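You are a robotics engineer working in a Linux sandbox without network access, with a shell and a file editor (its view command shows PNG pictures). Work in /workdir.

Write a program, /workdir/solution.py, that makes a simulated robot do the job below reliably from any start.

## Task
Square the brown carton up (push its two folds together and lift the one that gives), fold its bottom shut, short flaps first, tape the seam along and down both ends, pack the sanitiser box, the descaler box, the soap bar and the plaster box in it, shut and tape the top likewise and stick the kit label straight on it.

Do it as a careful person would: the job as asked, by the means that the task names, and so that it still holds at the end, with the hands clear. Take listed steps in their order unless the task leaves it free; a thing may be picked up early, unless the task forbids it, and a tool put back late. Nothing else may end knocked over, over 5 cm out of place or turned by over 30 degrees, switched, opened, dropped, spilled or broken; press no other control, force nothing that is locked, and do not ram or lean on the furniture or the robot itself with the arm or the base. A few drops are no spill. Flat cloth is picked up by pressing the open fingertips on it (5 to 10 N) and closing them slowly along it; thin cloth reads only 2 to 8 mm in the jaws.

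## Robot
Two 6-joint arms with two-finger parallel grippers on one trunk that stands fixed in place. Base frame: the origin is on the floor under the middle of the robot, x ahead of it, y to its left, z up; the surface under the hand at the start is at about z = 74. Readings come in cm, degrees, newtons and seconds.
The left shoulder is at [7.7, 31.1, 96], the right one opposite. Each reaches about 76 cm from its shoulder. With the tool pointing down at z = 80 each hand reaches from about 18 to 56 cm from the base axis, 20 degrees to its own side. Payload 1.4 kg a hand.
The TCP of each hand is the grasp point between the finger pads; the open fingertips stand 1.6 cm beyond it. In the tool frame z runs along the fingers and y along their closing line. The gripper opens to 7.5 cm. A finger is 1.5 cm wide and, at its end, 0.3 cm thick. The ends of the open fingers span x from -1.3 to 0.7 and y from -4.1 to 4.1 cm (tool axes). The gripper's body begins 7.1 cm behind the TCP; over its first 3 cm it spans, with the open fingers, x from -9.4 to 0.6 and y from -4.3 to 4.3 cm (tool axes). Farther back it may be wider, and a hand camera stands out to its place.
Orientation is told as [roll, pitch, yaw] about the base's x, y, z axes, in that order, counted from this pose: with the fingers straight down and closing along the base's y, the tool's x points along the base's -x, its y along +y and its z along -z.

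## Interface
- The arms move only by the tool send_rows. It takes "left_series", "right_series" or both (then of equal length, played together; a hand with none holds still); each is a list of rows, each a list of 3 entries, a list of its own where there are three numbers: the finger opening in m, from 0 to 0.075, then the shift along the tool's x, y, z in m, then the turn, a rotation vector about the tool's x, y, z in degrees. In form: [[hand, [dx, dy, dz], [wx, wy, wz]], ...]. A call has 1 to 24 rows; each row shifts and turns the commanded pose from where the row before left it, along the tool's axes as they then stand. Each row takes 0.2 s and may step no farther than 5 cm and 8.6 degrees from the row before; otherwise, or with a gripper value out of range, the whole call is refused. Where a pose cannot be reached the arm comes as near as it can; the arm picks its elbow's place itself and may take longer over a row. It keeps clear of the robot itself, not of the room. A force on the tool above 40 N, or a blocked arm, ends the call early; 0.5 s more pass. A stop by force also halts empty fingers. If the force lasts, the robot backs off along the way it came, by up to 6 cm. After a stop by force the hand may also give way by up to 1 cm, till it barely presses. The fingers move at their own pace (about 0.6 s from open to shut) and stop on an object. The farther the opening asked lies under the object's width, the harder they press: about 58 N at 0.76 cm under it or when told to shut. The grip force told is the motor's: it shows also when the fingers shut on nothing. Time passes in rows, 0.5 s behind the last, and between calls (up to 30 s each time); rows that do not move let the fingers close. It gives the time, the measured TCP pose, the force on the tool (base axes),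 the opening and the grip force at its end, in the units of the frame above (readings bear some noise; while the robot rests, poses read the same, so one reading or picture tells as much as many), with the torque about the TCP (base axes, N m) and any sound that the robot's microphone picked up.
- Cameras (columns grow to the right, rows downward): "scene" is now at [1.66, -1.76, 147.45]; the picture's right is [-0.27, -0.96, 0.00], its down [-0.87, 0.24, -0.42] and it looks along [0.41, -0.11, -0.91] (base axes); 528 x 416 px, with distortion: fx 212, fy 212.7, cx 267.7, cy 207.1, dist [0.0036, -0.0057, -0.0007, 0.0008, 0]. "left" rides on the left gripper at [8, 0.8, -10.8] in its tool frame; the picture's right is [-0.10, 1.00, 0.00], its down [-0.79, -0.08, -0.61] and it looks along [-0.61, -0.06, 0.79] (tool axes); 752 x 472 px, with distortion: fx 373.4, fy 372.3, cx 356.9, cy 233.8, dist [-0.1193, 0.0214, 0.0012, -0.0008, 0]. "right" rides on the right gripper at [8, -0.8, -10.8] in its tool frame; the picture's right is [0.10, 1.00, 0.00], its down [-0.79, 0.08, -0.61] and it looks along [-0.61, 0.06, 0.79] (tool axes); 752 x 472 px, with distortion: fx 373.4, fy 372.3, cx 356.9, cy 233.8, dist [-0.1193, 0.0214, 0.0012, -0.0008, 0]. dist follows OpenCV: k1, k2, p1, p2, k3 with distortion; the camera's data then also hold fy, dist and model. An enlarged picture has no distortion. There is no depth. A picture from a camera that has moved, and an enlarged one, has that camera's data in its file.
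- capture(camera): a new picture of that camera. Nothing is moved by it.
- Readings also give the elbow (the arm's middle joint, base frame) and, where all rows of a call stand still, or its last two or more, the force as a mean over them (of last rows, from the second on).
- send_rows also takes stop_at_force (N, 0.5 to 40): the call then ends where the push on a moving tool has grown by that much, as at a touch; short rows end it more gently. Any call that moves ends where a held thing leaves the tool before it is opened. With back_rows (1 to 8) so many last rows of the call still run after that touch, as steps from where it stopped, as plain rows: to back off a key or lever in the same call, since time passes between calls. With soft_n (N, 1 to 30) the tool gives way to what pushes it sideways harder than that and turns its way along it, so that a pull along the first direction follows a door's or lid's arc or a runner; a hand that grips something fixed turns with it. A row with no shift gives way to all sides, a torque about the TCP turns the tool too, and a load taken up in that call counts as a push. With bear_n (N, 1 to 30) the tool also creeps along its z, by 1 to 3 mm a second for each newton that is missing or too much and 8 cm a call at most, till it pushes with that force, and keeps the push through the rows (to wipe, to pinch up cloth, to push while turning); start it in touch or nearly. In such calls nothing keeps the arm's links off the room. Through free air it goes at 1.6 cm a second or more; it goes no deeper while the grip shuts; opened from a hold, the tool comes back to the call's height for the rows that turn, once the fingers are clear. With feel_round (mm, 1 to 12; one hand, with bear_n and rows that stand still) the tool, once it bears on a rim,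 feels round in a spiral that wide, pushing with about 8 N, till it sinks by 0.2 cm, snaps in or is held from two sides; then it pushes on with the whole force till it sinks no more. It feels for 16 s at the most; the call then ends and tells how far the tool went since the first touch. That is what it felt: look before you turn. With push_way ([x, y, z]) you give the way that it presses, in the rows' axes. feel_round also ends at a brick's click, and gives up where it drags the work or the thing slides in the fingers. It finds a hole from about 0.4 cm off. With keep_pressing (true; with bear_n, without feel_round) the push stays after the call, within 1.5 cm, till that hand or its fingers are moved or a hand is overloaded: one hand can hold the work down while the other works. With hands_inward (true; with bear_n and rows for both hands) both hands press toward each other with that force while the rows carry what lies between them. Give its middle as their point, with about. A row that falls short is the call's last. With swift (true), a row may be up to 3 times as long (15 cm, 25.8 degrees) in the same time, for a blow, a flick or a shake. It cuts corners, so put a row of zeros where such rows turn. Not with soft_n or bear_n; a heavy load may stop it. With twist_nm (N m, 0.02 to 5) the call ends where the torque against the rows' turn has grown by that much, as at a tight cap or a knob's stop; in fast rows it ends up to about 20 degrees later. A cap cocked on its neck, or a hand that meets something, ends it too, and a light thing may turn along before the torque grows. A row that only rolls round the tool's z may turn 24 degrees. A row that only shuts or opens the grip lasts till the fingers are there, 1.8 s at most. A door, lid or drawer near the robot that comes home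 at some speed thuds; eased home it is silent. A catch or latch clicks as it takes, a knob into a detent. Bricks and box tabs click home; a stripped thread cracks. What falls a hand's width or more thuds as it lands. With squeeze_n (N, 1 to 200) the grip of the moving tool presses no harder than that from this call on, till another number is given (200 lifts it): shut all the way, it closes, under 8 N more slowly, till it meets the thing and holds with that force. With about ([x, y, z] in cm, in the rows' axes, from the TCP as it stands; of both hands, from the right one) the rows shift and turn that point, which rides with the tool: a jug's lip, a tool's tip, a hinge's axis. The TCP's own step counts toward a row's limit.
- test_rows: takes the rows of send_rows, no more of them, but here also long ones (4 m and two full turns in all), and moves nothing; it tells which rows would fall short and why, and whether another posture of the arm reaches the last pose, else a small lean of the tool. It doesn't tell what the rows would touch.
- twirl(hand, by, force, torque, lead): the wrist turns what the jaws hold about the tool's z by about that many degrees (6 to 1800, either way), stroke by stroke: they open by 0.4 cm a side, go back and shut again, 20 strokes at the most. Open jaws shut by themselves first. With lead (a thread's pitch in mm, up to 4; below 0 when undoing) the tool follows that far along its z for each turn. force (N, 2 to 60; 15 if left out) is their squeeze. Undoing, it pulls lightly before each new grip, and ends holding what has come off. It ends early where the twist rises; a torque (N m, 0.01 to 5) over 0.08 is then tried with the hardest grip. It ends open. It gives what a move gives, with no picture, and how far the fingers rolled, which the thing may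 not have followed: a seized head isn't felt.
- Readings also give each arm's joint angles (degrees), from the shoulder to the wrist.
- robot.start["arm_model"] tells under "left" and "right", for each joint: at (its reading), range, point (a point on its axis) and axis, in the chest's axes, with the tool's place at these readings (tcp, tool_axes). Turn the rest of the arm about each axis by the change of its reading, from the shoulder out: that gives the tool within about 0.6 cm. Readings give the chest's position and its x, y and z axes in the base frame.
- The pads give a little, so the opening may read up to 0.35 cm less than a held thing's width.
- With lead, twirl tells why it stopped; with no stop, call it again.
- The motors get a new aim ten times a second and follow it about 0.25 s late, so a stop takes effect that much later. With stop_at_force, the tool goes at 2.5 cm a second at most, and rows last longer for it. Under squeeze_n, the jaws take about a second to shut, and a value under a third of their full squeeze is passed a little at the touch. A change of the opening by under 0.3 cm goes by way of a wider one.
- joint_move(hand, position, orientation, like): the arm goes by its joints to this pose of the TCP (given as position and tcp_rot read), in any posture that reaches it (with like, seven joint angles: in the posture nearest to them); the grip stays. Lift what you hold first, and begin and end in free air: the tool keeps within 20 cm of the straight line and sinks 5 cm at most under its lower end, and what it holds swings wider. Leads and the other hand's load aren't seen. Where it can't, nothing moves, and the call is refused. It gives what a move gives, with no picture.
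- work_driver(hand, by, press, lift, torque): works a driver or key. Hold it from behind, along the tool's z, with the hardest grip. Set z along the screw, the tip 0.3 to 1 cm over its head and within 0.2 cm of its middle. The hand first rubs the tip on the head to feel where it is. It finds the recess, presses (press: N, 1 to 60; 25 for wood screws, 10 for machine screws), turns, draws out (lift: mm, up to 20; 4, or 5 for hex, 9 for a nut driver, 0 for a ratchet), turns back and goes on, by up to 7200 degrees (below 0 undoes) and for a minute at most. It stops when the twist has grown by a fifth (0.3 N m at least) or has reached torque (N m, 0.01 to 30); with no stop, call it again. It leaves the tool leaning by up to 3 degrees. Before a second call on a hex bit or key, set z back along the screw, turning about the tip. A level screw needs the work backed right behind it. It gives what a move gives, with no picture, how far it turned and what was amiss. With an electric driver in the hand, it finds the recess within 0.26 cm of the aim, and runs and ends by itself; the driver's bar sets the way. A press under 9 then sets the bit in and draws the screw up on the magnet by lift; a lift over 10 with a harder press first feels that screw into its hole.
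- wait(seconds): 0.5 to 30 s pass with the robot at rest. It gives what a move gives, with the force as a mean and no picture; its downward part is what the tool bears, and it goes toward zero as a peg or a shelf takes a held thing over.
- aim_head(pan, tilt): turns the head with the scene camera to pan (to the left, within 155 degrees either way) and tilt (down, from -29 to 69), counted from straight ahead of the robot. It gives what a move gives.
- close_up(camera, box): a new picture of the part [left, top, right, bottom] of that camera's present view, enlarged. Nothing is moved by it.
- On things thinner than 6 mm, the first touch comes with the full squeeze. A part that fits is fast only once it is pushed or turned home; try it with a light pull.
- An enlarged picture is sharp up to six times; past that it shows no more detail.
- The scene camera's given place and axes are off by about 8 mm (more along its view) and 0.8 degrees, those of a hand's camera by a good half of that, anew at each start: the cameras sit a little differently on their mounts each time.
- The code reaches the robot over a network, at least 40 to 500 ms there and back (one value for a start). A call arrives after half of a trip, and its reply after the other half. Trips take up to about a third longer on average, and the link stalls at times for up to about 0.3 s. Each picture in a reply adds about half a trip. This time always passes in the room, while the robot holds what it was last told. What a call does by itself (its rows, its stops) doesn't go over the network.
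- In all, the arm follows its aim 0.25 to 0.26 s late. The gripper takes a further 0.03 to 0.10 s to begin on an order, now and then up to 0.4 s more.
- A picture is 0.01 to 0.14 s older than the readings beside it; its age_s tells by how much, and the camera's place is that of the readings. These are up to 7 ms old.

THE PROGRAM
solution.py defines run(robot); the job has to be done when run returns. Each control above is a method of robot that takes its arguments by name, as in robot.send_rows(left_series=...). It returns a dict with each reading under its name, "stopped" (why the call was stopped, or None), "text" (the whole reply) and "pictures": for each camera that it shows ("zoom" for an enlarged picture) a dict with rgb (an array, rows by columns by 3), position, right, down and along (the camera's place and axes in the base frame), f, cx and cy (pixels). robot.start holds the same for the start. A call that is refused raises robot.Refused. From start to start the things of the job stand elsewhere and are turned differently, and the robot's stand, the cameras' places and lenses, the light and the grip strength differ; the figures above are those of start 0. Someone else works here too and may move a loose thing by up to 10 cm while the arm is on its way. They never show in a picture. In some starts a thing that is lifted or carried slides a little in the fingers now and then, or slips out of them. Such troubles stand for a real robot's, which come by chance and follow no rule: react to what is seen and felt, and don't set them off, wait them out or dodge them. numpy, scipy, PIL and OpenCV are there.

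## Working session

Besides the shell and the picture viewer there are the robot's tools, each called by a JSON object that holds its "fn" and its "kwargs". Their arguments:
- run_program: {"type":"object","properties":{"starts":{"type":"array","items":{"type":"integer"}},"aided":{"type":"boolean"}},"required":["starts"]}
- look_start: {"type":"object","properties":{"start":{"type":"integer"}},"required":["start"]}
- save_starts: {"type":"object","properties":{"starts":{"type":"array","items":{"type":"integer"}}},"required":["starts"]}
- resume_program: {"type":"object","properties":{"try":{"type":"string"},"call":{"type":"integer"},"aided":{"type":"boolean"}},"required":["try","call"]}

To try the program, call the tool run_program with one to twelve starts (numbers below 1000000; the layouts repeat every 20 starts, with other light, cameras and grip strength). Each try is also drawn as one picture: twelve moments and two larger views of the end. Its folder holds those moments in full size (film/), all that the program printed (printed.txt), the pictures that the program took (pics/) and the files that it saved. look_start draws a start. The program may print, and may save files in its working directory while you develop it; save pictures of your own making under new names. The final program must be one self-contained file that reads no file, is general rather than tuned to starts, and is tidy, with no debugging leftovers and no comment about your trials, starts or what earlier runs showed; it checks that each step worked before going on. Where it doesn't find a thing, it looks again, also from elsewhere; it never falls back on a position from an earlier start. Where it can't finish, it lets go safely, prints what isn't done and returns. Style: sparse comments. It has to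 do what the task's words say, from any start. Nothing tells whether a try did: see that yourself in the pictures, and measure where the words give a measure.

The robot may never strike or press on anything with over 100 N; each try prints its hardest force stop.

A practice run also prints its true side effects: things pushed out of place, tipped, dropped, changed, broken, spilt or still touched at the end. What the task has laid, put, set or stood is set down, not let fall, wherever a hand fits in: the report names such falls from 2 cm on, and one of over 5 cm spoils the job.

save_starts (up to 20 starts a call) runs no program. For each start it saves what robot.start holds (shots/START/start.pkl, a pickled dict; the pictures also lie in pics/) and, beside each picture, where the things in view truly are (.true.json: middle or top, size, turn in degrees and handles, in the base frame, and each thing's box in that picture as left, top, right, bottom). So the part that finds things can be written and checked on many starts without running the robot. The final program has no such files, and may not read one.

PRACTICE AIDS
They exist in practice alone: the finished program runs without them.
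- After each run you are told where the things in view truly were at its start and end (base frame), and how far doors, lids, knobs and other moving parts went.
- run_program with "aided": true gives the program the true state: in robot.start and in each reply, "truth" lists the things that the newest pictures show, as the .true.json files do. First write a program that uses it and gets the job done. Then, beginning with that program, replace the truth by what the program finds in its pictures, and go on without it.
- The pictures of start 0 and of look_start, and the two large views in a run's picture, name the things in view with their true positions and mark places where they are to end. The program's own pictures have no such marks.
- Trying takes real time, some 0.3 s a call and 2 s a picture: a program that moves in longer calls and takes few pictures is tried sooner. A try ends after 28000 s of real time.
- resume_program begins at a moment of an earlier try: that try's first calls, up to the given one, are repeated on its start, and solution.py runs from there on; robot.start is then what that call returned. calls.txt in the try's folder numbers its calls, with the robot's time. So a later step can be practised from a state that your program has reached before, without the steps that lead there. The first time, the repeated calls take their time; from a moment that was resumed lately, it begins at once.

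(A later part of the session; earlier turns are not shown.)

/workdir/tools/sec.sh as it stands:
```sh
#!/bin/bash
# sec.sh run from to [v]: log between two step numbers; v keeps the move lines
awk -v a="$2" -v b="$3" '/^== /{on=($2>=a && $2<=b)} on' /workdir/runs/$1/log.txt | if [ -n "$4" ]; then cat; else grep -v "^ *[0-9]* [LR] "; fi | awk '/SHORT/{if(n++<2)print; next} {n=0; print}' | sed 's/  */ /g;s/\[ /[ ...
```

```bash
cd /workdir; tools/sec.sh 116_start55 17 25 | cut -c1-220 | head -230
```

```text
== 17 shut_near_flap call 612 t 0
 see#1 upr [45 -18 -28 92 -72 0 3 0] m=0.94 err [-0.5 -0.2 0.1] -0.2 87.3 [-68, -1, 0, 1]
 refit#3 upr [45 -18 -31 91 -72 0 0 0] m=0.94 err [-0.2 -0.1 0] -0.1 87.3 [-, -1, -1, 1]
 press l 56 r 5.1 side -0.1 lean 37 f 3.5 [-0.2 -0.1 0] -0.1 87.3 [58, -1, -1, 1]
 refit#4 upr [45 -18 -31 90 88 0 0 0] m=0.94 err [-0.4 -0.1 0] 0.8 87.3 [-, -1, -1, 1]
 STOP 647 stopped in row 1 (left hand): the arm was blocked; the commanded pose is now the measured 
 press l 83 r 7.4 side 0.1 lean 42 f 0.0 [-0.4 -0.1 0] 0.8 87.3 [-, -1, -1, 1]
!! shut near flap, try 1: a move was stopped: stopped in row 1 (left hand): the arm was blocked; the commanded pose is now the measured one
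 see#5 upr [45 -18 -31 91 -1 0 -1 0] m=0.96 err [-0.3 -0.1 0] -0.0 87.3 [0, -1, -1, 1]
 refit#7 upr [45 -18 -33 92 -1 0 0 0] m=0.96 err [-0.3 -0.1 0] 0.1 87.3 [0, -1, 0, 1]
 press l 143 r 5.1 side 0.3 lean 31 f 4.5 [-0.3 -0.1 0] 0.1 87.3 [144, -1, 0, -]
 see#8 upr [45 -17 -33 91 88 0 -1 0] m=0.97 err [-0.2 -0.1 0] 0.2 87.3 [86, -1, 0, 1]
 settle r5>1 l6>1 l7>2 r5>2 l9>5
== 18 shut_far_flap call 690 t 1413
 see#9 upr [45 -17 -33 92 88 0 1 0] m=0.96 err [-0.3 -0.1 0] 0.1 87.3 [86, -1, 0, 1]
 refit#11 upr [46 -17 -32 95 88 -17 1 0] m=0.96 err [-0.6 0.1 0.6] -0.2 87.3 [86, -10, 0, 1]
 press r 136 r 7.3 side -0.2 lean 18 f 12.0 [-0.8 -0.8 0] -1.0 87.3 [86, -16, 141, 1]
 see#12 upr [46 -17 -32 92 88 -5 85 0] m=0.97 err [-0.2 -0.1 0] -0.5 87.3 [86, -, 85, 1]
 settle l2>2 r14>5
== 19 bend_long_flap left call 730 t 1485
 see#13 upr [46 -17 -33 92 88 -4 85 -2] m=0.97 err [-0.2 -0.2 0] -0.1 87.3 [86, -, 85, 1]
 press l 94 r 7.4 side -1.2 lean 50 f 7.7 [-0.1 0.3 0] 2.0 87.9 [93, 90, 91, 1]
 see#15 upr [48 -15 -40 92 88 43 85 -2] m=0.96 err [-0.1 -0.3 0] 0.0 87.9 [88, -, 85, 1]
 settle l1>1 r10>2
== 20 bend_long_flap right call 751 t 1527
 see#16 upr [48 -15 -40 91 88 43 85 -2] m=0.96 err [-0.2 -0.3 0] 0.1 87.9 [88, -, 85, 1]
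 see#18 upr [43 -18 -27 92 88 42 85 -2] m=0.96 err [-0.1 -0.1 0] -0.0 87.9 [88, 41, 85, -1]
 press r 93 r 5.0 side -0.2 lean 30 f 6.5 [-0.1 0 0] -0.6 88.4 [90, 41, 90, 90]
 see#20 upr [43 -18 -27 91 88 40 85 51] m=0.97 err [-0.2 0 0] -0.3 88.4 [88, 41, 88, 51]
 settle r6>2 l5>5 r3>3
== 21 tape call 783 t 1587
 tape gun#21 [35.6 -57.8] 21 err [-0.5 0] 0
 see#22 upr [43 -18 -27 91 88 41 85 51] m=0.97 err [-0.2 0 0] -0.3 88.4 [88, 41, 88, 51]
 gun #24 droop 2.0 err handle [-0.2 -0.5 0.3] centre [-0.3 -0.2 0.1] roller b 0.1 -27.0 90
 roll [13 -4.2] is [12.7 -0.1 -4.5] b -0.0 F [3 -3] C [-0.2 0] L [-7.2 0] [-2 15]
 809 heard: rip
 roll [11.4 -4.2] is [11.4 0.1 -4.2] b -0.2 F [9 -3] C [-0.2 0] L [-7.3 0] [-3 14]
 810 heard: rip
 roll [11.4 -1] is [11.3 0 -0.7] b -0.2 F [8 -6] C [-0.2 0] L [-7.3 0] [-5 15]
 roll [11.3 -0.4] is [11.4 0.2 0.4] b 0.0 F [2 -4] C [-0.2 0] L [-7.3 0] [-2 14]
 roll [11.3 0.2] is [11.1 0.2 0.7] b 0.1 F [1 -6] C [-0.2 0] L [-7.3 0] [-2 15]
 roll [11.3 0.8] is [10 0.3 1.2] b 0.5 F [0 -3] C [-0.2 0] L [-7.3 0] [-2 14]
 814 heard: rip
 roll [9.1 1.2] is [8.2 0 0.9] b 0.3 F [2 5] C [-0.2 0] L [-7.3 0] [-2 14]
 roll [7.1 0.9] is [7.5 -0.3 1] b -0.2 F [2 4] C [-0.2 0] L [-7.3 0] [-2 15]
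 818 heard: rip, rip, rip
 819 heard: rip, rip
 roll [-8.7 1] is [-8.8 0.1 1.1] b 0.4 F [0 5] C [-0.2 0] L [-2.2 5.2] [-2 17]
 roll [-9.4 1.1] is [-8.9 0 1.3] b 0.2 F [1 -1] C [-0.2 0] L [-2.2 5.2] [-1 18]
 roll [-10 1.1] is [-9.9 0.2 1.3] b 0.5 F [1 -1] C [-0.2 0] L [-2.2 5.2] [-4 18]
 roll [-10.6 1.1] is [-11.8 -0.9 -0.9] b -0.3 F [1 -5] C [-0.2 0] L [-2.2 5.2] [-2 18]
 823 heard: rip
 roll [-11.8 -1.8] is [-11 -1.7 -2.7] b -0.9 F [-6 -2] C [-0.2 0] L [-2.2 5.2] [-2 16]
 824 heard: rip, snap, rip
 roll [-11 -4.9] is [-10.2 -1.6 -5.4] b -0.6 F [-7 -1] C [0.6 -0.1] L [-1.6 5.2] [-1 15]
 825 heard: snap
 roll [-11 -4.9] is [-9.5 -1.6 -5.1] b -1.1 F [-6 -7] C [1.3 -0.1] L [-1.1 5.1] [1 15]
 roll [-14 5] is [-14.3 0.5 5] b 1.0 F [-1 -6] C [1.3 -0.1] L [-1.1 5.1] [-1 16]
 see#26 upr [45 -18 -24 92 90 85 90 85] m=0.96 err [-0.3 -0.1 0] -0.3 88.4 [90, 90, 90, 90]
 taped#27 True
!! tape, try 1: the strip may not have stuck to the far wall
 tape gun#28 [36.8 -57.7] 18 err [-0.6 0] 0
 see#29 upr [45 -18 -25 92 90 85 90 85] m=0.96 err [-0.3 -0.1 0] -0.3 88.4 [90, 90, 90, 90]
 gun #31 droop 1.8 err handle [0 -0.4 0] centre [-0.3 -0.2 -0.1] roller b 0.1 -22.0 91
 roll [13 -4.2] is [12.4 -0.1 -4.6] b -0.2 F [4 -4] C [-0.3 0] L [-8.6 1.2] [-5 18]
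 roll [11.4 -4.2] is [11.1 -0.1 -4.3] b -0.3 F [9 -4] C [-0.3 0] L [-8.6 1.2] [-5 18]
 872 heard: rip, rip
 roll [11.1 -1] is [10.9 0.1 -0.9] b 0.0 F [8 -6] C [-0.3 -0.1] L [-8.6 1.2] [-6 18]
 roll [10.9 -0.4] is [11.4 0 0.2] b 0.1 F [2 -6] C [-0.3 -0.1] L [-8.6 1.2] [-6 18]
 roll [10.9 0.2] is [10.9 0.3 0.8] b 0.4 F [3 -4] C [-0.3 -0.1] L [-8.6 1.2] [-6 18]
 roll [10.9 0.8] is [10.4 0.3 1.4] b 0.6 F [1 -3] C [-0.3 -0.1] L [-8.6 1.2] [-4 17]
 roll [10.9 1.4] is [8.2 0.6 1.5] b 0.8 F [-1 -4] C [-0.3 -0.1] L [-8.6 1.2] [-5 18]
 877 heard: rip
 roll [8.2 1.5] is [7.4 0.2 1.2] b 0.5 F [3 3] C [-0.3 -0.1] L [-8.6 1.2] [-5 17]
 878 heard: rip
 roll [6.7 1.2] is [6.8 -0.1 1.3] b 0.1 F [3 3] C [-0.3 -0.1] L [-8.6 1.2] [-4 17]
 881 heard: rip, rip, rip
 882 heard: rip, rip
 roll [-9.1 1.3] is [-9.5 0 1.4] b 0.5 F [1 3] C [-0.3 -0.1] L [-2.2 5.3] [-1 19]
 roll [-9.8 1.4] is [-10.3 0.2 1.4] b 0.6 F [1 0] C [-0.3 -0.1] L [-2.2 5.3] [-1 19]
 roll [-10.4 1.4] is [-11.9 -1.3 -0.7] b -0.4 F [1 -3] C [-0.3 -0.1] L [-2.2 5.3] [-2 19]
 885 heard: rip
 roll [-11.6 -1.5] is [-11.1 -1.8 -2.5] b -0.9 F [-6 -4] C [-0.3 -0.1] L [-2.2 5.3] [-1 18]
 886 heard: rip, snap, rip
 roll [-11.1 -4.6] is [-10.5 -1.5 -5.2] b -0.5 F [-7 -2] C [0.2 -0.1] L [-1.8 5.2] [-4 14]
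 887 heard: snap
 roll [-11.1 -4.6] is [-10 -1.6 -4.9] b -0.9 F [-8 -3] C [0.7 -0.2] L [-1.4 5.1] [-2 15]
 roll [-14.1 5] is [-14.2 0.4 5.2] b 1.0 F [-1 -5] C [0.7 -0.2] L [-1.4 5.1] [-3 16]
 see#33 upr [46 -19 -23 92 90 85 90 85] m=0.96 err [-0.3 0 0] 0.1 88.4 [90, 90, 90, 90]
 taped#34 True
!! tape, try 2: the strip may not have stuck to the far wall
 tape gun#35 [37.6 -58.4] 19 err [-0.6 0.2] -1
 see#36 upr [46 -19 -23 92 90 85 90 85] m=0.96 err [-0.3 0 0] 0.2 88.4 [90, 90, 90, 90]
 gun #38 droop 2.3 err handle [0 -0.5 -0.1] centre [-0.3 -0.3 -0.1] roller b -0.0 -22.0 90
 roll [13 -4.2] is [12.5 -0.2 -4.5] b 0.0 F [3 -4] C [-0.3 0] L [-8.6 1] [-5 16]
 roll [11.4 -4.2] is [11 -0.1 -4.3] b -0.6 F [9 -4] C [-0.3 0] L [-8.6 1] [-5 16]
 934 heard: rip, rip
 roll [11 -1] is [10.8 0 -0.7] b -0.2 F [7 -7] C [-0.3 0] L [-8.6 1] [-6 17]
 roll [10.8 -0.4] is [11.2 0.1 0.6] b 0.0 F [2 -4] C [-0.3 0] L [-8.6 1] [-6 16]
 roll [10.8 0.2] is [10.8 0.1 0.9] b -0.1 F [2 -5] C [-0.3 0] L [-8.6 1] [-6 18]
 roll [10.8 0.8] is [10.2 0.1 1.5] b 0.0 F [1 -4] C [-0.3 0] L [-8.5 1] [-4 16]
 roll [10.8 1.4] is [8.4 0.5 1.5] b 0.5 F [1 -4] C [-0.3 0] L [-8.5 1] [-5 17]
 939 heard: rip
 roll [8.4 1.5] is [7.6 0.1 1.3] b 0.2 F [2 3] C [-0.3 0] L [-8.5 1] [-5 17]
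 roll [6.6 1.3] is [6.8 -0.3 1.2] b -0.2 F [3 3] C [-0.3 0] L [-8.5 1] [-4 16]
 942 heard: rip
 943 heard: rip, rip, rip
 944 heard: rip, rip
 roll [-9.2 1.2] is [-9.6 -0.1 1.2] b 0.1 F [1 3] C [-0.3 0] L [-2.2 5.3] [-3 17]
 roll [-9.9 1.2] is [-9.9 0 1.6] b 0.2 F [1 1] C [-0.3 0] L [-2.2 5.3] [-4 17]
 roll [-10.5 1.2] is [-12.2 -2 -1.9] b -1.4 F [2 -3] C [-0.3 0] L [-2.2 5.3] [-3 18]
 947 heard: rip
 roll [-11.7 -1.7] is [-11.1 -1.9 -2.7] b -1.2 F [-4 -3] C [-0.3 0] L [-2.2 5.3] [-3 16]
 948 heard: rip, snap, rip
 roll [-11.1 -4.8] is [-10.4 -1.6 -5.4] b -0.9 F [-7 -1] C [0.3 -0.1] L [-1.7 5.2] [-2 16]
 949 heard: snap
 roll [-11.1 -4.8] is [-9.8 -1.5 -5.1] b -0.8 F [-8 -5] C [0.9 -0.2] L [-1.3 5.2] [-1 16]
 roll [-14.1 5] is [-14.2 0.3 5.1] b 0.9 F [0 -6] C [0.9 -0.2] L [-1.3 5.1] [-1 16]
 955 heard: thud
 STOP 955 stopped in row 23 (right hand): the held thing left the tool; the commanded pose is now th
!! tape, try 3: a move was stopped: stopped in row 23 (right hand): the held thing left the tool; the commanded pose is now the measured one
GAVE UP 'tape' failed 3 times
 settle r6>1 r3>1 l2>2 r3>2 r5>2 r6>2 r5>2 l2>2 r4>2 r5>2 r5>1 r4>2 l4>1 r3>1
== 22 take_label call 961 t 2025
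 lab#40 kit[-5.6 41 7.5] -6 t0 -
 see#40 upr [47 -19 -21 91 90 90 90 90] m=0.96 err [-0.4 0 0] -0.1 - [90, 90, 90, 90]
 carry 0
 lab#41 kit[-5.3 41.3 7.5] -8 t0 -
 lab#42 kit[-4 41.1 7.5] -4 t0 -
 see#42 upr [43 -18 -24 91 90 90 90 90] m=0.98 err [-0.3 0 0] -0.2 88.4 [90, 90, 90, 90]
 lab#43 kit[-3.7 41.1 7.5] -5 t0 -
 label#43 [57 21.1] -29 err [-0.4 -0.1] 0
 lab#44 kit[-3.7 41.1 7.5] -5 t0 -
 lab#45 kit[0.7 -4 16.9] 0 t35 -
 settle l4>3 r2>2 l5>1 l4>2
== 23 lay_label call 996 t 2089
 lab#46 kit[0.7 -4 16.9] 0 t35 (-3.6, 20, 1, 0)
 lab#47 kit[0.8 -4 14.4] 0 t35 (-3.6, 20, 1, 0)
 lab#48 kit[0.5 -3.2 11.3] 0 t1 (-3.6, 20, 1, 0)
 settle l6>2 r3>1
== 24 rub_label call 1016 t 2128
 lab#49 kit[0.2 -3.2 10.5] 0 t0 (-3.6, 20, 1, 0)
 lab#50 kit[0.2 -3.2 10.5] 0 t0 (-3.6, 20, 1, 0)
!! rub label, try 1: the carton does not look as it should
 lab#51 kit[0.2 -3.2 10.5] 0 t0 (-3.6, 20, 1, 0)
 lab#52 kit[0.2 -3.2 10.5] 0 t0 (-3.6, 20, 1, 0)
!! rub label, try 2: the carton does not look as it should
 lab#53 kit[0.2 -3.2 10.5] 0 t0 (-3.6, 20, 1, 0)
 lab#54 kit[0.2 -3.2 10.5] 0 t0 (-3.6, 20, 1, 0)
!! rub label, try 3: the carton does not look as it should
GAVE UP 'rub label' failed 3 times
== 25 return_gun call 1031 t 2142
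Traceback (most recent call last):
 File "/workdir/dev/dbg.py", line 92, in run
 try: job.insist(*step)
 ~~~~~~~~~~^^^^^^^
 File "/workdir/src/f_watch.py", line 218, in insist
 return step(*arguments)
 File "/workdir/src/i_tape.py", line 101, in return_gun
 self.see_gun()
 ~~~~~~~~~~~~^^
 File "/workdir/src/f_watch.py", line 185, in see_gun
 return self.keep_gun(self.seek('tape gun', find_gun, vec(20, 20, 0), self.gun, views))
 ~~~~~~~~~^^^^^^^^^^^^^^^^^^^^^^^^^^^^^^^^^^^^^^^^^^^^^^^^^^^^^^^
 File "/workdir/dev/dbg.py", line 32, in <lambda>
 old=getattr(cls,name); new=lambda s,*a,**k:f(old,s,*a,**k); new.__name__=name; setattr(cls,name,new)
 ~^^^^^^^^^^^^^^
 File "/workdir/dev/dbg.py", line 69, in _
 f=old(s,what,*a,**k); key={'tape gun':'red tape gun','label':'kit label'}.get(what,what); t=G.T.get(key)
 File "/workdir/src/f_watch.py", line 74, in seek
 for view in itertools.chain(views, self.sweep()):
 ~~~~~~~~~~~~~~~^^^^^^^^^^^^^^^^^^^^^
 File "/workdir/src/f_watch.py", line 67, in sweep
 yield self.glance(name, vec(x, y, TABLE))
 ~~~~~~~~~~~^^^^^^^^^^^^^^^^^^^^^^^^
 File "/workdir/src/f_watch.py", line 57, in glance
 view = self.peek(name)
 File "/workdir/src/f_watch.py", line 45, in peek
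 hand, (height, width) = self.hands[name], self.robot.start['pictures'][name]['rgb'].shape[:2]
 ~~~~~~~~~~~~~~~~~~~~~~~~~~~~^^^^^^
KeyError: 'left'
```

View /workdir/runs/116_start55/film.png

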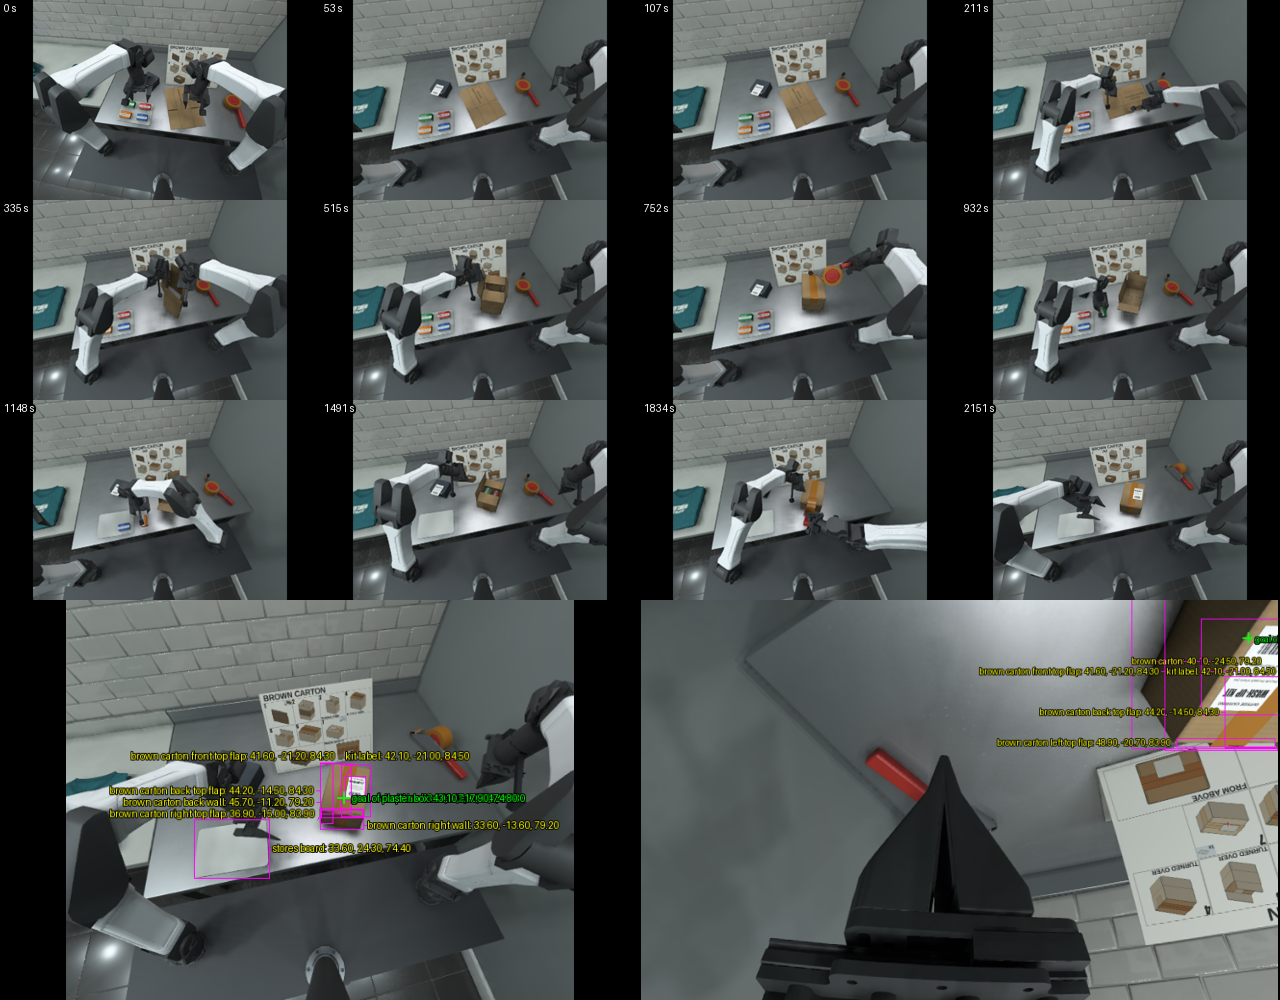

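```bash
cd /workdir; cat src/i_tape.py
```

```text
# ---------------------------------------------------------------- taping

class Grasp(namedtuple('Grasp', 'p R')):
    """The tool's pose in the axes of the gun that it holds."""

    WEIGHT = 4.5 * Z

    def lying(self, place, z=0.0, load=0, grip=None):
        return Way(place(0, 0, GUN_HEIGHT + z) + place.R @ self.p, place.R @ self.R, load * self.WEIGHT,
                   load * np.cross(7 * place.u, self.WEIGHT), grip)

    def rolling(self, roller, along, pitch, force=ZERO):
        """The way that has the roller at a point, with the gun pitched down ahead by this angle."""
        axes = frame(np.cross(along, Z), along * cos(pitch) - Z * sin(pitch))
        arm = axes @ (GUN_ROLLER - self.p)
        return Way(roller - arm, axes @ self.R, force + self.WEIGHT,
                   np.cross(arm, force) + np.cross(6 * axes[:, 0], self.WEIGHT))

    def points(self, hand, points):
        """Where points of the gun are, by the hand's readings."""
        return hand.p + (points - self.p) @ self.R @ hand.R.T

    def balls(self):
        balls = np.array([(-3.5, 0, 0, 2), (1, 0, 0, 2), (12.7, 2.6, 0, 5.6), (19, -0.5, 0, 3), (23, -2.5, 0, 2.6)])
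        return np.c_[(balls[:, :3] - self.p) @ self.R, balls[:, 3]]


SHIFTING = Grasp(vec(2, 0, -0.7), lean(X, 10, -X))
TAPING = Grasp(vec(4, 0, -0.7), lean(X, 25, X))


class Taper(Folder):
    """Tapes the seam with the gun in the right hand, while the left one holds the long flaps down."""

    STEEP, SHALLOW, PUSH = 70, 44, 7.5

    def __init__(self, robot):
        super().__init__(robot)
        self.unbroken = False

    def gun_ease(self, place, grasp):
        ways = [grasp.lying(place, z, grip=5) for z in (0, 10 if grasp is TAPING else 6)]
        return self.ease(RIGHT, ways, ('table', 'gun', 'arm'))

    def choose_rest(self):
        """A place for the gun from which it can be taken the right way round for taping."""
        zone = [self.spot.block((-14, 17), (-13, 10), (0, 9))]

        def free(place):
            outline = np.vstack([place.outline((-6.2, 7), (-1.5, 1.5), 3), place.outline((7, 24.6), (-4.6, 8), 3)])
            return min(gaps(np.c_[outline, np.zeros(len(outline))], zone).min(), self.gap(outline, ('gun', 'stand')) - 2,
                       self.inside(place(2, 0)) - 3, 3) - 0.1 * norm(place.o - self.gun.o) - 0.02 * place.yaw
        places = [Place((x, y), yaw) for x in range(26, 51, 3) for y in range(-72, -41, 3) for yaw in range(20, 101, 10)]
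        return max(sorted(places, key=free)[-250:], key=lambda place: 3 * free(place) + min(
            10, self.gun_ease(place, SHIFTING), self.gun_ease(place, TAPING)))

    def take_gun(self, grasp, height):
        gun = self.gun
        self.travel(RIGHT, grasp.lying(gun, 8, grip=5))
        self.confirm(RIGHT, find_gun, gun, vec(20, 20, 0))
        self.move(right=grasp.lying(gun, 5))
        self.settle(RIGHT)
        self.move(right=grasp.lying(gun), step=1.5)
        self.settle(RIGHT)
        self.set_grip(RIGHT, 0, squeeze_n=200)
        if not 1.7 < self.right.opening < 2.8:
            raise Trouble("the gun's handle is not in the jaws")
        del self.things['gun']
        self.loads[RIGHT] = grasp.balls()
        self.rescue = lambda: self.put_gun(grasp, gun)
        self.move(right=grasp.lying(gun, height, 1), step=1.5, hold=1)

    def put_gun(self, grasp, place):
        if self.right.opening > 1.2:
            height = np.clip(self.right.goal.p[2] - grasp.lying(place).p[2], 3, 12)
            self.travel(RIGHT, grasp.lying(place, height, 1), ('table',) * int(height < 5), step=2)
            self.move(right=grasp.lying(place, 2, 1), step=1.5)
            self.settle(RIGHT)
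            self.move(right=[grasp.lying(place, 0, 1), grasp.lying(place)], step=0.7, hold=1)
            self.set_grip(RIGHT, 5)
            self.move(right=grasp.lying(place, 8))
        self.rescue, self.loads[RIGHT] = None, self.loads[RIGHT][:0]
        self.keep_gun(place)
        self.park(RIGHT)

    def shift_gun(self, place):
        self.take_gun(SHIFTING, 3)
        self.put_gun(SHIFTING, place)
        if norm(self.see_gun().o - place.o) > 2.5 or abs(wrap(self.gun.yaw - place.yaw)) > 12:
            raise Trouble('the gun does not lie where it should')

    def ready_gun(self):
        self.park()
        if self.gun_ease(self.see_gun(), TAPING) < 4:
            self.shift_gun(self.choose_rest())

    def return_gun(self):
        self.park()
        self.see_gun()
        if norm(self.gun.o - self.home.o) > 2.5 or abs(wrap(self.gun.yaw - self.home.yaw)) > 12:
            self.shift_gun(self.home)

    def hold_flaps(self):
        """Presses both long flaps shut, one finger on each."""
        carton = self.carton

        def fingers(posture, z, force=0.0):
            a, slant = posture
            way = Rz(2 * a - 11) @ carton.u
            return tip(carton(a, 0.4, carton.top + 0.3 + z), lean(way, slant + 1.7 * z, -way), -force * Z, 6)
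        # The fingertips' pads grip the card only while the fingers lean less than about 40 degrees.
        posture = max(itertools.product((-7, -6, -7.8, -5), (33, 35, 37, 39)), key=lambda posture: min(
            5, self.ease(LEFT, [fingers(posture, z) for z in (0, 3, 8)], ('carton', 'arm'))))
        self.travel(LEFT, fingers(posture, 8))
        self.confirm_carton()
        self.move(left=fingers(posture, 6))
        self.settle(LEFT)
        self.move(left=[fingers(posture, 3, 3), fingers(posture, 0, 13)], step=1, hold=2)
        self.keep(carton.changed(flaps=enumerate([90] * 4)))

    def change_hold(self):
        """Takes the left hand out of the gun's way, to the edge of its own flap."""
        carton = self.carton

        def finger(posture, z, force=0.0):
            a, ahead, across = posture
            R = frame(ahead * carton.u - (across + 0.03 * z) * carton.v - Z, -carton.u)
            return tip(carton(a, 5, carton.top + z), R, -force * Z, 0)
        posture = max([(a, *slant) for slant in ((0.45, 0.62), (0.55, 0.62), (0.6, 0.75), (0.8, 1)) for a in (-2, -4, -6)],
                      key=lambda posture: min(5, self.ease(LEFT, [finger(posture, z) for z in (0, 3)], ('carton', 'arm'))))
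        p, leaning_more = self.left.goal.p, rot(-8 * unit(np.cross(Z, self.left.goal.R[:, 2]))) @ self.left.goal.R
        self.move(left=[Way(p, leaning_more), Way(p + 2 * Z - 1.5 * carton.u), Way(p + 3 * Z + 6 * carton.v)], step=1.5)
        self.left.most_lead = Hand.MOST_LEAD
        self.move(left=[finger(posture, 3), finger(posture, 0), finger(posture, 0, 12.5)], step=1.5, hold=1)

    def sight_gun(self):
        """The grasp as it shows: the gun droops in the jaws, which takes its roller to one side."""
        view = self.look(TAPING.points(self.right, GUN_WEB[0]), vec(10, 10, 6))
        tape = view.tint((*TAPE[:2], 0.1, 2, 9)) * np.minimum(view.saturation, 0.7)

        def contrast(grasp):
            return np.mean([sign * view.sample(tape, grasp.points(self.right, GUN_WEB + side * (2.4 - sign * by) * Z))
                            for side in (-1, 1) for sign in (-1, 1) for by in (0.15, 0.4, 0.7)])
        grasp = max((TAPING._replace(R=Ry(droop) @ TAPING.R) for droop in np.arange(-6, 16, 0.25)), key=contrast)
        if contrast(grasp) < 0.06:
            raise Trouble("the gun's tape does not show where it should")
        return grasp

    def run_tape(self):
        """Rolls a strip up the far wall, along the seam and down the near wall, and tilts the blade into it."""
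        carton, steep, shallow, push = self.carton, self.STEEP, self.SHALLOW, self.PUSH
        u = carton.u
        self.travel(RIGHT, TAPING.rolling(carton(15.5, 0, carton.top + 2), u, steep), step=2, hold=2)
        grasp = self.sight_gun()
        self.hold_flaps()

        def roll(*stations, step=0.6, hold=0):
            self.move(right=[grasp.rolling(carton(a, 0, carton.top + z), u, pitch, along * u + up * Z)
                             for a, z, pitch, along, up in stations], step=step, hold=hold)
            a, _, z = carton.local(grasp.points(self.right, GUN_ROLLER))
            return a, z - carton.top
        roll((14.5, -3, steep, 0, 0), (13, -4.2, steep, 0, 0), step=1.5, hold=2)
        self.settle(RIGHT)
        self.sounds = ''
        far = np.clip(roll((11.4, -4.2, steep, 0, 0), (11.4, -4.2, steep, -push, 0), step=0.5, hold=3)[0], 9, 13.5)
        far = min(far, roll((far, -1, steep, -push, 1.2), step=0.4)[0])
        for z in np.arange(-0.4, 4, 0.6):
            a, level = roll((far, z, steep, -2.5, 1), hold=1)
            if a < far - 0.8:
                break
        started = 'rip' in self.sounds
        a, level = roll((min(a, far - 2.2), level, steep, 0, -push), hold=1)
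        level = np.clip(roll((min(a - 0.5, far - 4.2), level, steep, 0, -push), hold=1)[1], -1, 3.5)
        self.change_hold()
        level = np.clip(roll((far - 13, level, 55, 0, -push), (far - 20, level, shallow, 0, -push))[1], -1, 3.5)
        for a in far - np.arange(20.7, 27, 0.6):
            z = roll((a, level, shallow, 0, -3.5), hold=1)[1]
            if z < level - 0.7:
                break
        else:
            raise Trouble('the roller has not come to the near edge')
        near, z = a - 1.2, level - 2.9
        near, z = roll((near, z, shallow, 0, -1.5), (near, z, shallow, 2, -1.5), (near, z, shallow, push, -1), hold=2)
        if z > level - 0.7:
            raise Trouble('the roller has not stayed on the near wall')
        roll((near, level - 6, shallow, push, -1.2), step=0.4, hold=2)
        self.unbroken = started and 'snap' not in self.sounds
        with contextlib.suppress(Trouble):
            roll((near, level - 6, shallow + 10, push, -1.2), hold=1)
        roll((near - 2, level - 5, shallow + 6, 0, 0), (near - 3, 5, 60, 0, 0), step=1)

    def seam_taped(self):
        """Whether the strip holds both flaps level all along the seam, and shows on the near wall."""
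        carton = self.see_carton(flaps=[PORT, STARBOARD])
        fit = CartonFit(self.look(carton.middle, vec(13, 13, 8)))
        tail, length, _ = (fit.taped(carton, points) for points, _ in carton.seam(1))
        return min(carton.flaps[[PORT, STARBOARD]]) > 75 and tail[:3].all() and length.sum() >= len(length) - 1

    def tape(self):
        if self.attempt > 1 and self.unbroken and self.seam_taped():
            return
        self.unbroken = False
        self.ready_gun()
        if min(self.see_standing(flaps=[PORT, STARBOARD]).flaps[[PORT, STARBOARD]]) < 35:
            raise Trouble('a long flap stands too high')
        gun = self.gun
        self.take_gun(TAPING, 12)
        self.run_tape()
        self.move(left=[Way(self.left.goal.p), Way(self.left.goal.p + 4 * Z + 7 * self.carton.v)], step=1.5)
        self.park(LEFT)
        self.put_gun(TAPING, gun)
        if not self.seam_taped():
            raise Trouble('the strip has a gap')
        if not self.unbroken and self.attempt < 3:
            raise Trouble('the strip may not have stuck to the far wall')
```

```bash
cd /workdir; cat dev/hook.py
```

```text
import numpy as np
def hook(S,G,P,wrap):
    def gun(s,grasp,tag):
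        t=G.T.get('red tape gun')
        if not t: return P('   gun',tag,'unseen')
        est=grasp.points(s.right,np.array([[0,0,0],[9.4,1.7,0]])); c=s.carton
        d=[c.R.T@(np.array(p)-e) for p,e in zip((t['handles'][0],t['centre']),est)]
        P('   gun',tag,'err handle',d[0],'centre',d[1],'roller b',round(d[0][1]+(d[1][1]-d[0][1])*23.3/9.4,1),t['yaw'],t['tilt'])
    @wrap(S.Taper,'sight_gun')
    def _(old,s):
        g=G.grasp=old(s); gun(s,g,f'#{G.k} droop {S.rotvec(g.R@S.TAPING.R.T)[1]:.1f}'); return g
    @wrap(S.Taper,'seam_taped')
    def _(old,s):
        r=old(s); P(f'   taped#{G.k}',r); return r
    @wrap(S.Body,'move')
    def _(old,s,*a,**k):
        import sys
        old(s,*a,**k)
        if sys._getframe(2).f_code.co_name=='roll' and getattr(S,'ROLL',1):
            import dbg
            c=s.carton; h=s.right; g=G.grasp; goal=h.goal.p+(S.GUN_ROLLER-g.p)@g.R@h.goal.R.T; t=G.T.get('red tape gun'); tb=''
            if t: a0,a1=c.local(t['handles'][0]),c.local(t['centre']); tb=round(a0[1]+(a1[1]-a0[1])*23.3/9.4,1)
            P('    roll',c.local(goal)[::2]-(0,c.top),'is',c.local(g.points(h,S.GUN_ROLLER))-(0,0,c.top),'b',tb,'F',(h.force@c.R)[::2].round(),'C',dbg.carton_error(S,c,G.T)[0][:2],'L',c.local(s.left.fingertip)[:2],(s.left.force@c.R)[::2].round())
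    def where(s,names):
        c=s.carton
        return [f"{n.split()[0]}{c.local(t['centre'])} {S.wrap(t['yaw']+90*(n=='kit label')-c.yaw,180):.0f} t{t['tilt']}" for n in names for t in [G.T.get(n)] if t]
    @wrap(S.Packer,'packed')
    def _(old,s,n):
        r=old(s,n); P(f'   packed#{G.k}',r,*where(s,[m for m in S.GOODS if m not in s.things])); return r
    @wrap(S.Packer,'put_good')
    def _(old,s,name,good,*g):
        P('   relay',name[0],good.o[:2],round(good.yaw),good.floor,g); return old(s,name,good,*g)
    @wrap(S.Folder,'carry')
    def _(old,s,turn=0):
        P('   carry',turn); return old(s,turn)
    @wrap(S.Watcher,'look')
    def _(old,s,*a):
        v=old(s,*a)
        if 'label' in G.step: P(f'   lab#{G.k}',*where(s,['kit label']),s.pinch and tuple(s.pinch))
        return v
    fp=S.find_paper
    def find_paper(*a):
        r=fp(*a); P('   paper',r and (a[1].local(r.o)[:2],round(r.yaw-a[1].yaw,1))); return r
    S.find_paper=find_paper
```

```bash
cd /workdir; for r in 115_start55 115_start41 115_start46 115_start50 115_start52; do echo "#### $r"; tools/sec.sh $r 10 10 | grep -E "roll \[-(1[01]|9)|snap|!!|taped" | cut -c1-100 | tail -9; done
```

```text
#### 115_start55
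 roll [-9.8 1.1] is [-10.1 0.1 1] b 0.5 F [2 3] C [-0.2 -0.2] L [-2.2 5.1] [-1 17]
 roll [-10.5 1] is [-12.3 -1.9 -2.6] b -1.1 F [1 -4] C [-0.2 -0.2] L [-2.2 5.1] [-1 17]
 roll [-11.7 -2.6] is [-10.3 -1.3 -2] b -0.8 F [-3 -4] C [0.2 -0.4] L [-2 5] [-1 16]
 roll [-10.3 -5] is [-9.5 -0.9 -4.7] b -0.3 F [-7 -2] C [0.9 -0.4] L [-1.4 4.9] [-1 14]
 330 heard: snap
 roll [-10.3 -5] is [-8.8 -1.3 -5.3] b -0.5 F [-6 -6] C [1.7 -0.4] L [-0.8 5] [1 14]
 taped#67 True
#### 115_start41
#### 115_start46
!! tape, try 1: a move was stopped: stopped in row 5 (right hand): the arm was blocked; the commande
 roll [-9.4 1.1] is [-9.5 0.1 1.1] b 0.3 F [1 4] C [-0.1 -0.5] L [-2.4 5] [-2 16]
 roll [-10.1 1.1] is [-10.8 0 0.4] b 0.1 F [-1 -2] C [-0.1 -0.5] L [-2.4 5] [-1 16]
 roll [-10.7 1.1] is [-11.9 -0.6 -1] b -0.0 F [2 -3] C [-0.1 -0.6] L [-2.4 5] [-1 17]
 roll [-11.9 -1] is [-10.2 -1.5 -0.7] b -1.0 F [-3 -3] C [0.4 -0.7] L [-2 4.8] [-1 15]
 roll [-10.2 -4.9] is [-9.2 -1.1 -4.8] b -0.6 F [-7 -2] C [1.3 -0.7] L [-1.4 4.8] [-2 15]
 411 heard: snap
 roll [-10.2 -4.9] is [-8.5 -1.2 -4.9] b -0.8 F [-7 -4] C [2.1 -0.7] L [-0.8 4.9] [-1 15]
 taped#72 True
#### 115_start50
 taped#74 False
!! tape, try 2: the strip has a gap
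 roll [-9.6 0.8] is [-10.1 0.1 0.8] b 0.1 F [1 4] C [-0.2 -0.4] L [-2.5 5] [0 16]
 roll [-10.3 0.8] is [-12.7 -2.7 -4.1] b -2.2 F [1 -5] C [-0.1 -0.4] L [-2.5 5] [-1 17]
 roll [-11.5 -4.1] is [-10.2 -0.6 -3] b -0.5 F [-5 -2] C [0.5 -0.5] L [-2.1 4.9] [-2 14]
 roll [-10.2 -5.2] is [-9.3 -0.6 -4.6] b -0.2 F [-7 -2] C [1.4 -0.5] L [-1.4 4.9] [0 13]
 442 heard: snap
 roll [-10.2 -5.2] is [-8.9 -0.9 -5.5] b -0.5 F [-8 -6] C [1.9 -0.5] L [-1 5] [0 13]
 taped#81 True
#### 115_start52
 roll [-10.2 1] is [-10.2 0.3 0.8] b 0.4 F [1 4] C [-0.3 -0.1] L [-4.4 5.2] [0 14]
 roll [-10.9 0.8] is [-11.9 -0.3 -0.9] b 0.0 F [-1 -3] C [-0.3 -0.1] L [-4.4 5.2] [-1 16]
 roll [-10.2 -5.2] is [-9.1 -1.5 -5.3] b -0.8 F [-8 -2] C [1.6 0.1] L [-3.2 5.3] [0 13]
 317 heard: snap
 roll [-10.2 -5.2] is [-8.3 -1.9 -5.1] b -1.5 F [-5 -5] C [2.7 0.5] L [-2.6 5.5] [2 12]
 taped#65 True
```

```bash
cd /workdir; cat tools/looks.py; cat dev/dbg.py; ls runs/116_start55/pics | wc -l
```

```text
# looks.py run cols k... : sheet of saved looks with the hidden parts tinted and the true/kept carton drawn
import sys; sys.path.insert(0,'/workdir/dev'); import dbg; S=dbg.load(); globals().update({k:v for k,v in S.__dict__.items() if not k.startswith('__')})
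def show(ims,cols,w=None,name='a'):
    ims=[i if i.ndim==3 else np.dstack([i]*3) for i in ims]; ims=[i if i.dtype==np.uint8 else (np.clip(i,0,1)*255).astype(np.uint8) for i in ims]
    w=w or min(528,1400//cols); ims=[cv2.resize(i,(w,w*i.shape[0]//i.shape[1]),interpolation=cv2.INTER_AREA) for i in ims]; h=max(i.shape[0] for i in ims)
    A=np.zeros((h*((len(ims)+cols-1)//cols),w*cols,3),np.uint8)
    for n,i in enumerate(ims): A[n//cols*h:n//cols*h+i.shape[0],n%cols*w:n%cols*w+w]=i
    cv2.imwrite(f'/workdir/view/{name}.png',A[...,::-1])
def draw(v,c=None,tag='',col=(255,255,0)):
    im=(np.clip(v.rgb*1.2,0,1)*255).astype(np.uint8); im[...,2][v.clear==0]//=2
    if c:
        p,w=c.lines(v.eye,c.panels())
        for a,b in zip(v.project(p-w/4),v.project(p+w/4)): cv2.line(im,a.round().astype(int).tolist(),b.round().astype(int).tolist(),col,1)
    cv2.putText(im,tag,(5,24),0,.8,(255,0,0),2); return im
if __name__=='__main__':
    Ls=dbg.read_looks(S,sys.argv[1]); ims=[]
    for k in sys.argv[3:]:
        bare=k.endswith('b'); k=int(k.rstrip('b')); k=k if k>0 else len(Ls)+1+k
        ims.append(draw(dbg.view_of(S,Ls[k-1]),None if bare else Ls[min(k,len(Ls)-1)]['carton'],f"{k} {Ls[k-1]['by']}"))
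    show(ims,int(sys.argv[2]))
# development only: runs src/*.py with logging, step marks and resume
import json, glob, pickle, os, sys, types, copy, time, traceback, numpy as np, cv2
import warnings; warnings.simplefilter("ignore",UserWarning)
np.set_printoptions(precision=1,suppress=True,linewidth=220)
def load(src='/workdir/src'):
    S=types.ModuleType('sol'); sys.modules['sol']=S
    for f in sorted(glob.glob(src+'/*.py')): exec(compile(open(f).read(),f,'exec'),S.__dict__)
    return S
def names(truth): return {t['name'].replace('brown carton','').strip() or 'C':t for t in truth or []}
def carton_error(S,c,T):
    "mean offset of the true hinges in the carton's place, yaw error, true corner, true flaps by side"
    pan=c.panels(); n=len(pan)//4; H=[pan[n*k+1][0]+pan[n*k+1][1]/2 for k in range(4)]; d=[]; F=[None]*4; dy=[]
    for k,t in T.items():
        if 'flap' not in k: continue
        p=np.array(t['pivot'])
        if (p-c.middle)@c.axes[:,2]<0: continue
        long='front' in k or 'back' in k
        s=min((1,3) if long else (0,2),key=lambda s:S.norm(p-H[s])); d.append(c.R.T@(p-H[s])); F[s]=round(t['now'])
        if long: dy.append(S.wrap(S.bearing(t['axis'])-c.yaw,180))
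    lw=T.get('left wall',{}).get('now'); bw=T.get('back wall',{}).get('now'); lw=lw if lw is not None else None if bw is None else 180-bw
    return (np.mean(d,0) if d else np.full(3,np.nan)),(round(float(np.mean(dy)),1) if dy else np.nan),lw,F
def true_pose(S,T):
    import dbg_old
    try: c,R=dbg_old.pose(T); return f'C{c} {S.wrap(S.bearing(R[:,0]),180):.0f} up{R[:,1].round(1)}'
    except Exception: return ''
def run(robot,last=99,verbose=(),hook=None):
    S=load(); log=open('log.txt','w'); looks=open('looks.pkl','wb'); G=types.SimpleNamespace(n=0,step='',T={},clock=0,k=0,i=0,settled=[])
    def P(*a): print(*a,file=log,flush=True)
    S.print=lambda *a:(P('!!',*a),print(*a)); S.P=P; S.G=G
    def wrap(cls,name):
        def deco(f):
            old=getattr(cls,name); new=lambda s,*a,**k:f(old,s,*a,**k); new.__name__=name; setattr(cls,name,new)
        return deco
    @wrap(S.Body,'call')
    def _(old,s,c,**k):
        r=old(s,c,**k); G.n+=1; G.clock=r.get('clock',G.clock)
        if r.get('truth') is not None: G.T=names(r['truth'])
        for l in r.get('text','').split('\n'):
            if l.startswith('heard') or 'short' in l: P('   ',G.n,l[:260].replace('hand out of reach, approached as far as the arm can','SHORT'))
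        return r
    @wrap(S.Body,'play')
    def _(old,s,plans,**o):
        try: return old(s,plans,**o)
        finally:
            if s.reply.get('stopped') and 'stop_at_force' not in o: P('   STOP',G.n,s.reply['stopped'][:90])
            if G.step in verbose or 'all' in verbose or s.reply.get('stopped') and 'stop_at_force' not in o:
                for n,pl in plans.items():
                    h=s.hands[n]; w=pl[-1][0]; c=s.carton.local if s.carton and s.carton.stance!='lying' else (lambda p:p)
                    P('  ',G.n,n[0].upper(),c(w.p),'err',c(h.p)-c(w.p),S.rotvec(h.R@w.R.T).round(),'F',h.force.round(),'o',h.opening,'ld',round(S.norm(h.command[0]-h.told[0]),1),
                      *([' '.join(''.join(w[0] for w in k.split())+'=%.0f'%t['now'] for k,t in G.T.items() if 'now' in t and abs(t['now'])>4),true_pose(S,G.T)] if n==list(plans)[0] and s.carton else []))
    @wrap(S.Body,'settle')
    def _(old,s,*n,**k):
        e=lambda:[round(10*S.norm(s.hands[m].p-s.hands[m].goal.p)) for m in n]; a=e(); old(s,*n,**k); G.settled+=[f'{m[0]}{x}>{y}' for m,x,y in zip(n,a,e())]
    @wrap(S.Watcher,'look')
    def _(old,s,c,h):
        v=old(s,c,h); p=dict(v.picture); p['rgb']=cv2.imencode('.png',p['rgb'])[1]; G.k+=1
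        pickle.dump(dict(k=G.k,n=G.n,i=G.i,step=G.step,by=sys._getframe(4).f_code.co_name,pic=p,mount=s.mount,white=s.white,clear=np.packbits(v.clear>0),T=G.T,carton=s.carton,
                         hands={n:(h.p,h.R,h.opening) for n,h in s.hands.items()}),looks); looks.flush()
        return v
    def tell(s,c,tag):
        d,dy,lw,F=carton_error(S,c,G.T)
        P(f'   {tag}#{G.k} {c.stance[:3]}',c.values.round().astype(int),f'm={s.match:.2f}',*(['err',d,round(dy,1) if dy==dy else '',lw,F] if G.T else []))
    for name,tag in ('see_flat','flat'),('see_carton','see'),('refit','refit'):
        @wrap(S.Watcher,name)
        def _(old,s,*a,tag=tag,**k):
            c=old(s,*a,**k); tell(s,c,tag); return c
    @wrap(S.Watcher,'seek')
    def _(old,s,what,*a,**k):
        f=old(s,what,*a,**k); key={'tape gun':'red tape gun','label':'kit label'}.get(what,what); t=G.T.get(key)
        if what!='flat carton': P(f'   {what}#{G.k}',f.o[:2],round(f.yaw),*(['err',(np.array(t.get('handles',[t['centre']])[0])-f.o)[:2],round(S.wrap(t['yaw']+90*(what=='label')-f.yaw,180))] if t else []))
        return f
    @wrap(S.Watcher,'calibrate')
    def _(old,s):
        try: old(s)
        finally: P('   cal',s.mount,s.left.arm.offsets,s.right.arm.offsets)
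    @wrap(S.Folder,'press')
    def _(old,s,name,flap,*a,**k):
        try: return old(s,name,flap,*a,**k)
        finally: h=s.hands[name]; P('   press',name[0],round(flap.polar(h.fingertip)[0]),'r',round(S.norm(np.cross(h.fingertip-flap.hinge,flap.along)),1),'side',round((h.fingertip-flap.hinge)@flap.along,1),'lean',round(np.degrees(np.arccos(-h.R[2,2]))),'f',round(S.norm(h.goal.force),1),*carton_error(S,s.carton,G.T))
    if hook: hook(S,G,P,wrap)
    job=S.Labeller(robot); first=0; r=robot.start; states={}
    if r['clock']>0:
        found=[(f,st) for f in sorted(glob.glob('/workdir/runs/*/states.pkl'),reverse=True)[:40] for key,st in pickle.load(open(f,'rb')).items()
               if abs(key[0]-r['clock'])<20 and (np.allclose(key[1],r['left_position']+r['right_position'],atol=4) if 'left_position' in r else True)]
        f,(first,G.n,d)=min(found,key=lambda x:abs(x[1][2]['clock']-r['clock'])+3*sum(S.norm(h.told[0]-r[n+'_position']) for n,h in x[1][2]['hands'].items())); job.__dict__.update(d); P('resumed',f,first)
        for h in job.hands.values(): h.adrift=True
    if callable(last): last=last(first)
    G.first=first
    steps=[s for _,part in S.plan(job) for s in part]
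    for G.i,step in list(enumerate(steps))[first:last+1]:
        G.step=step[0].__name__; P('==',G.i,G.step,*step[1:],'call',G.n,'t',round(G.clock)); t0=time.time()
        try: job.insist(*step)
        except S.Trouble as t:
            P('GAVE UP',t)
            if G.step not in('tape','pack','splay','rub_label','true_up'): break
        except Exception: P(traceback.format_exc()); return
        if G.settled: P('   settle',*G.settled); G.settled=[]
        job.call('wait',seconds=.5)
        d={k:v for k,v in job.__dict__.items() if k not in('robot','reply','rescue')}; d['clock']=G.clock
        w=d['whole']=copy.copy(d['whole']); w.__dict__={k:v for k,v in w.__dict__.items() if k in('size','f','centre','eye','R')}
        states[(G.clock,tuple(job.left.p)+tuple(job.right.p))]=pickle.loads(pickle.dumps((G.i+1,G.n,d))); pickle.dump(states,open('states.pkl','wb'))
    P('== end call',G.n,'t',round(G.clock))
    if hasattr(G,'after'): G.after(job)
def read_looks(S,run):
    f=open(glob.glob(f'/workdir/runs/{run}'+('' if run.endswith('/') else '*/')+'looks.pkl')[0],'rb'); out=[]
    while True:
        try: L=pickle.load(f)
        except EOFError: return out
        out.append(L)
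def view_of(S,L):
    p=dict(L['pic']); p['rgb']=cv2.imdecode(p['rgb'],1); v=S.View(p,L['mount'],L['white'])
    v.clear=np.unpackbits(L['clear'])[:v.light.size].reshape(v.light.shape).astype(np.float32); return v
116
```

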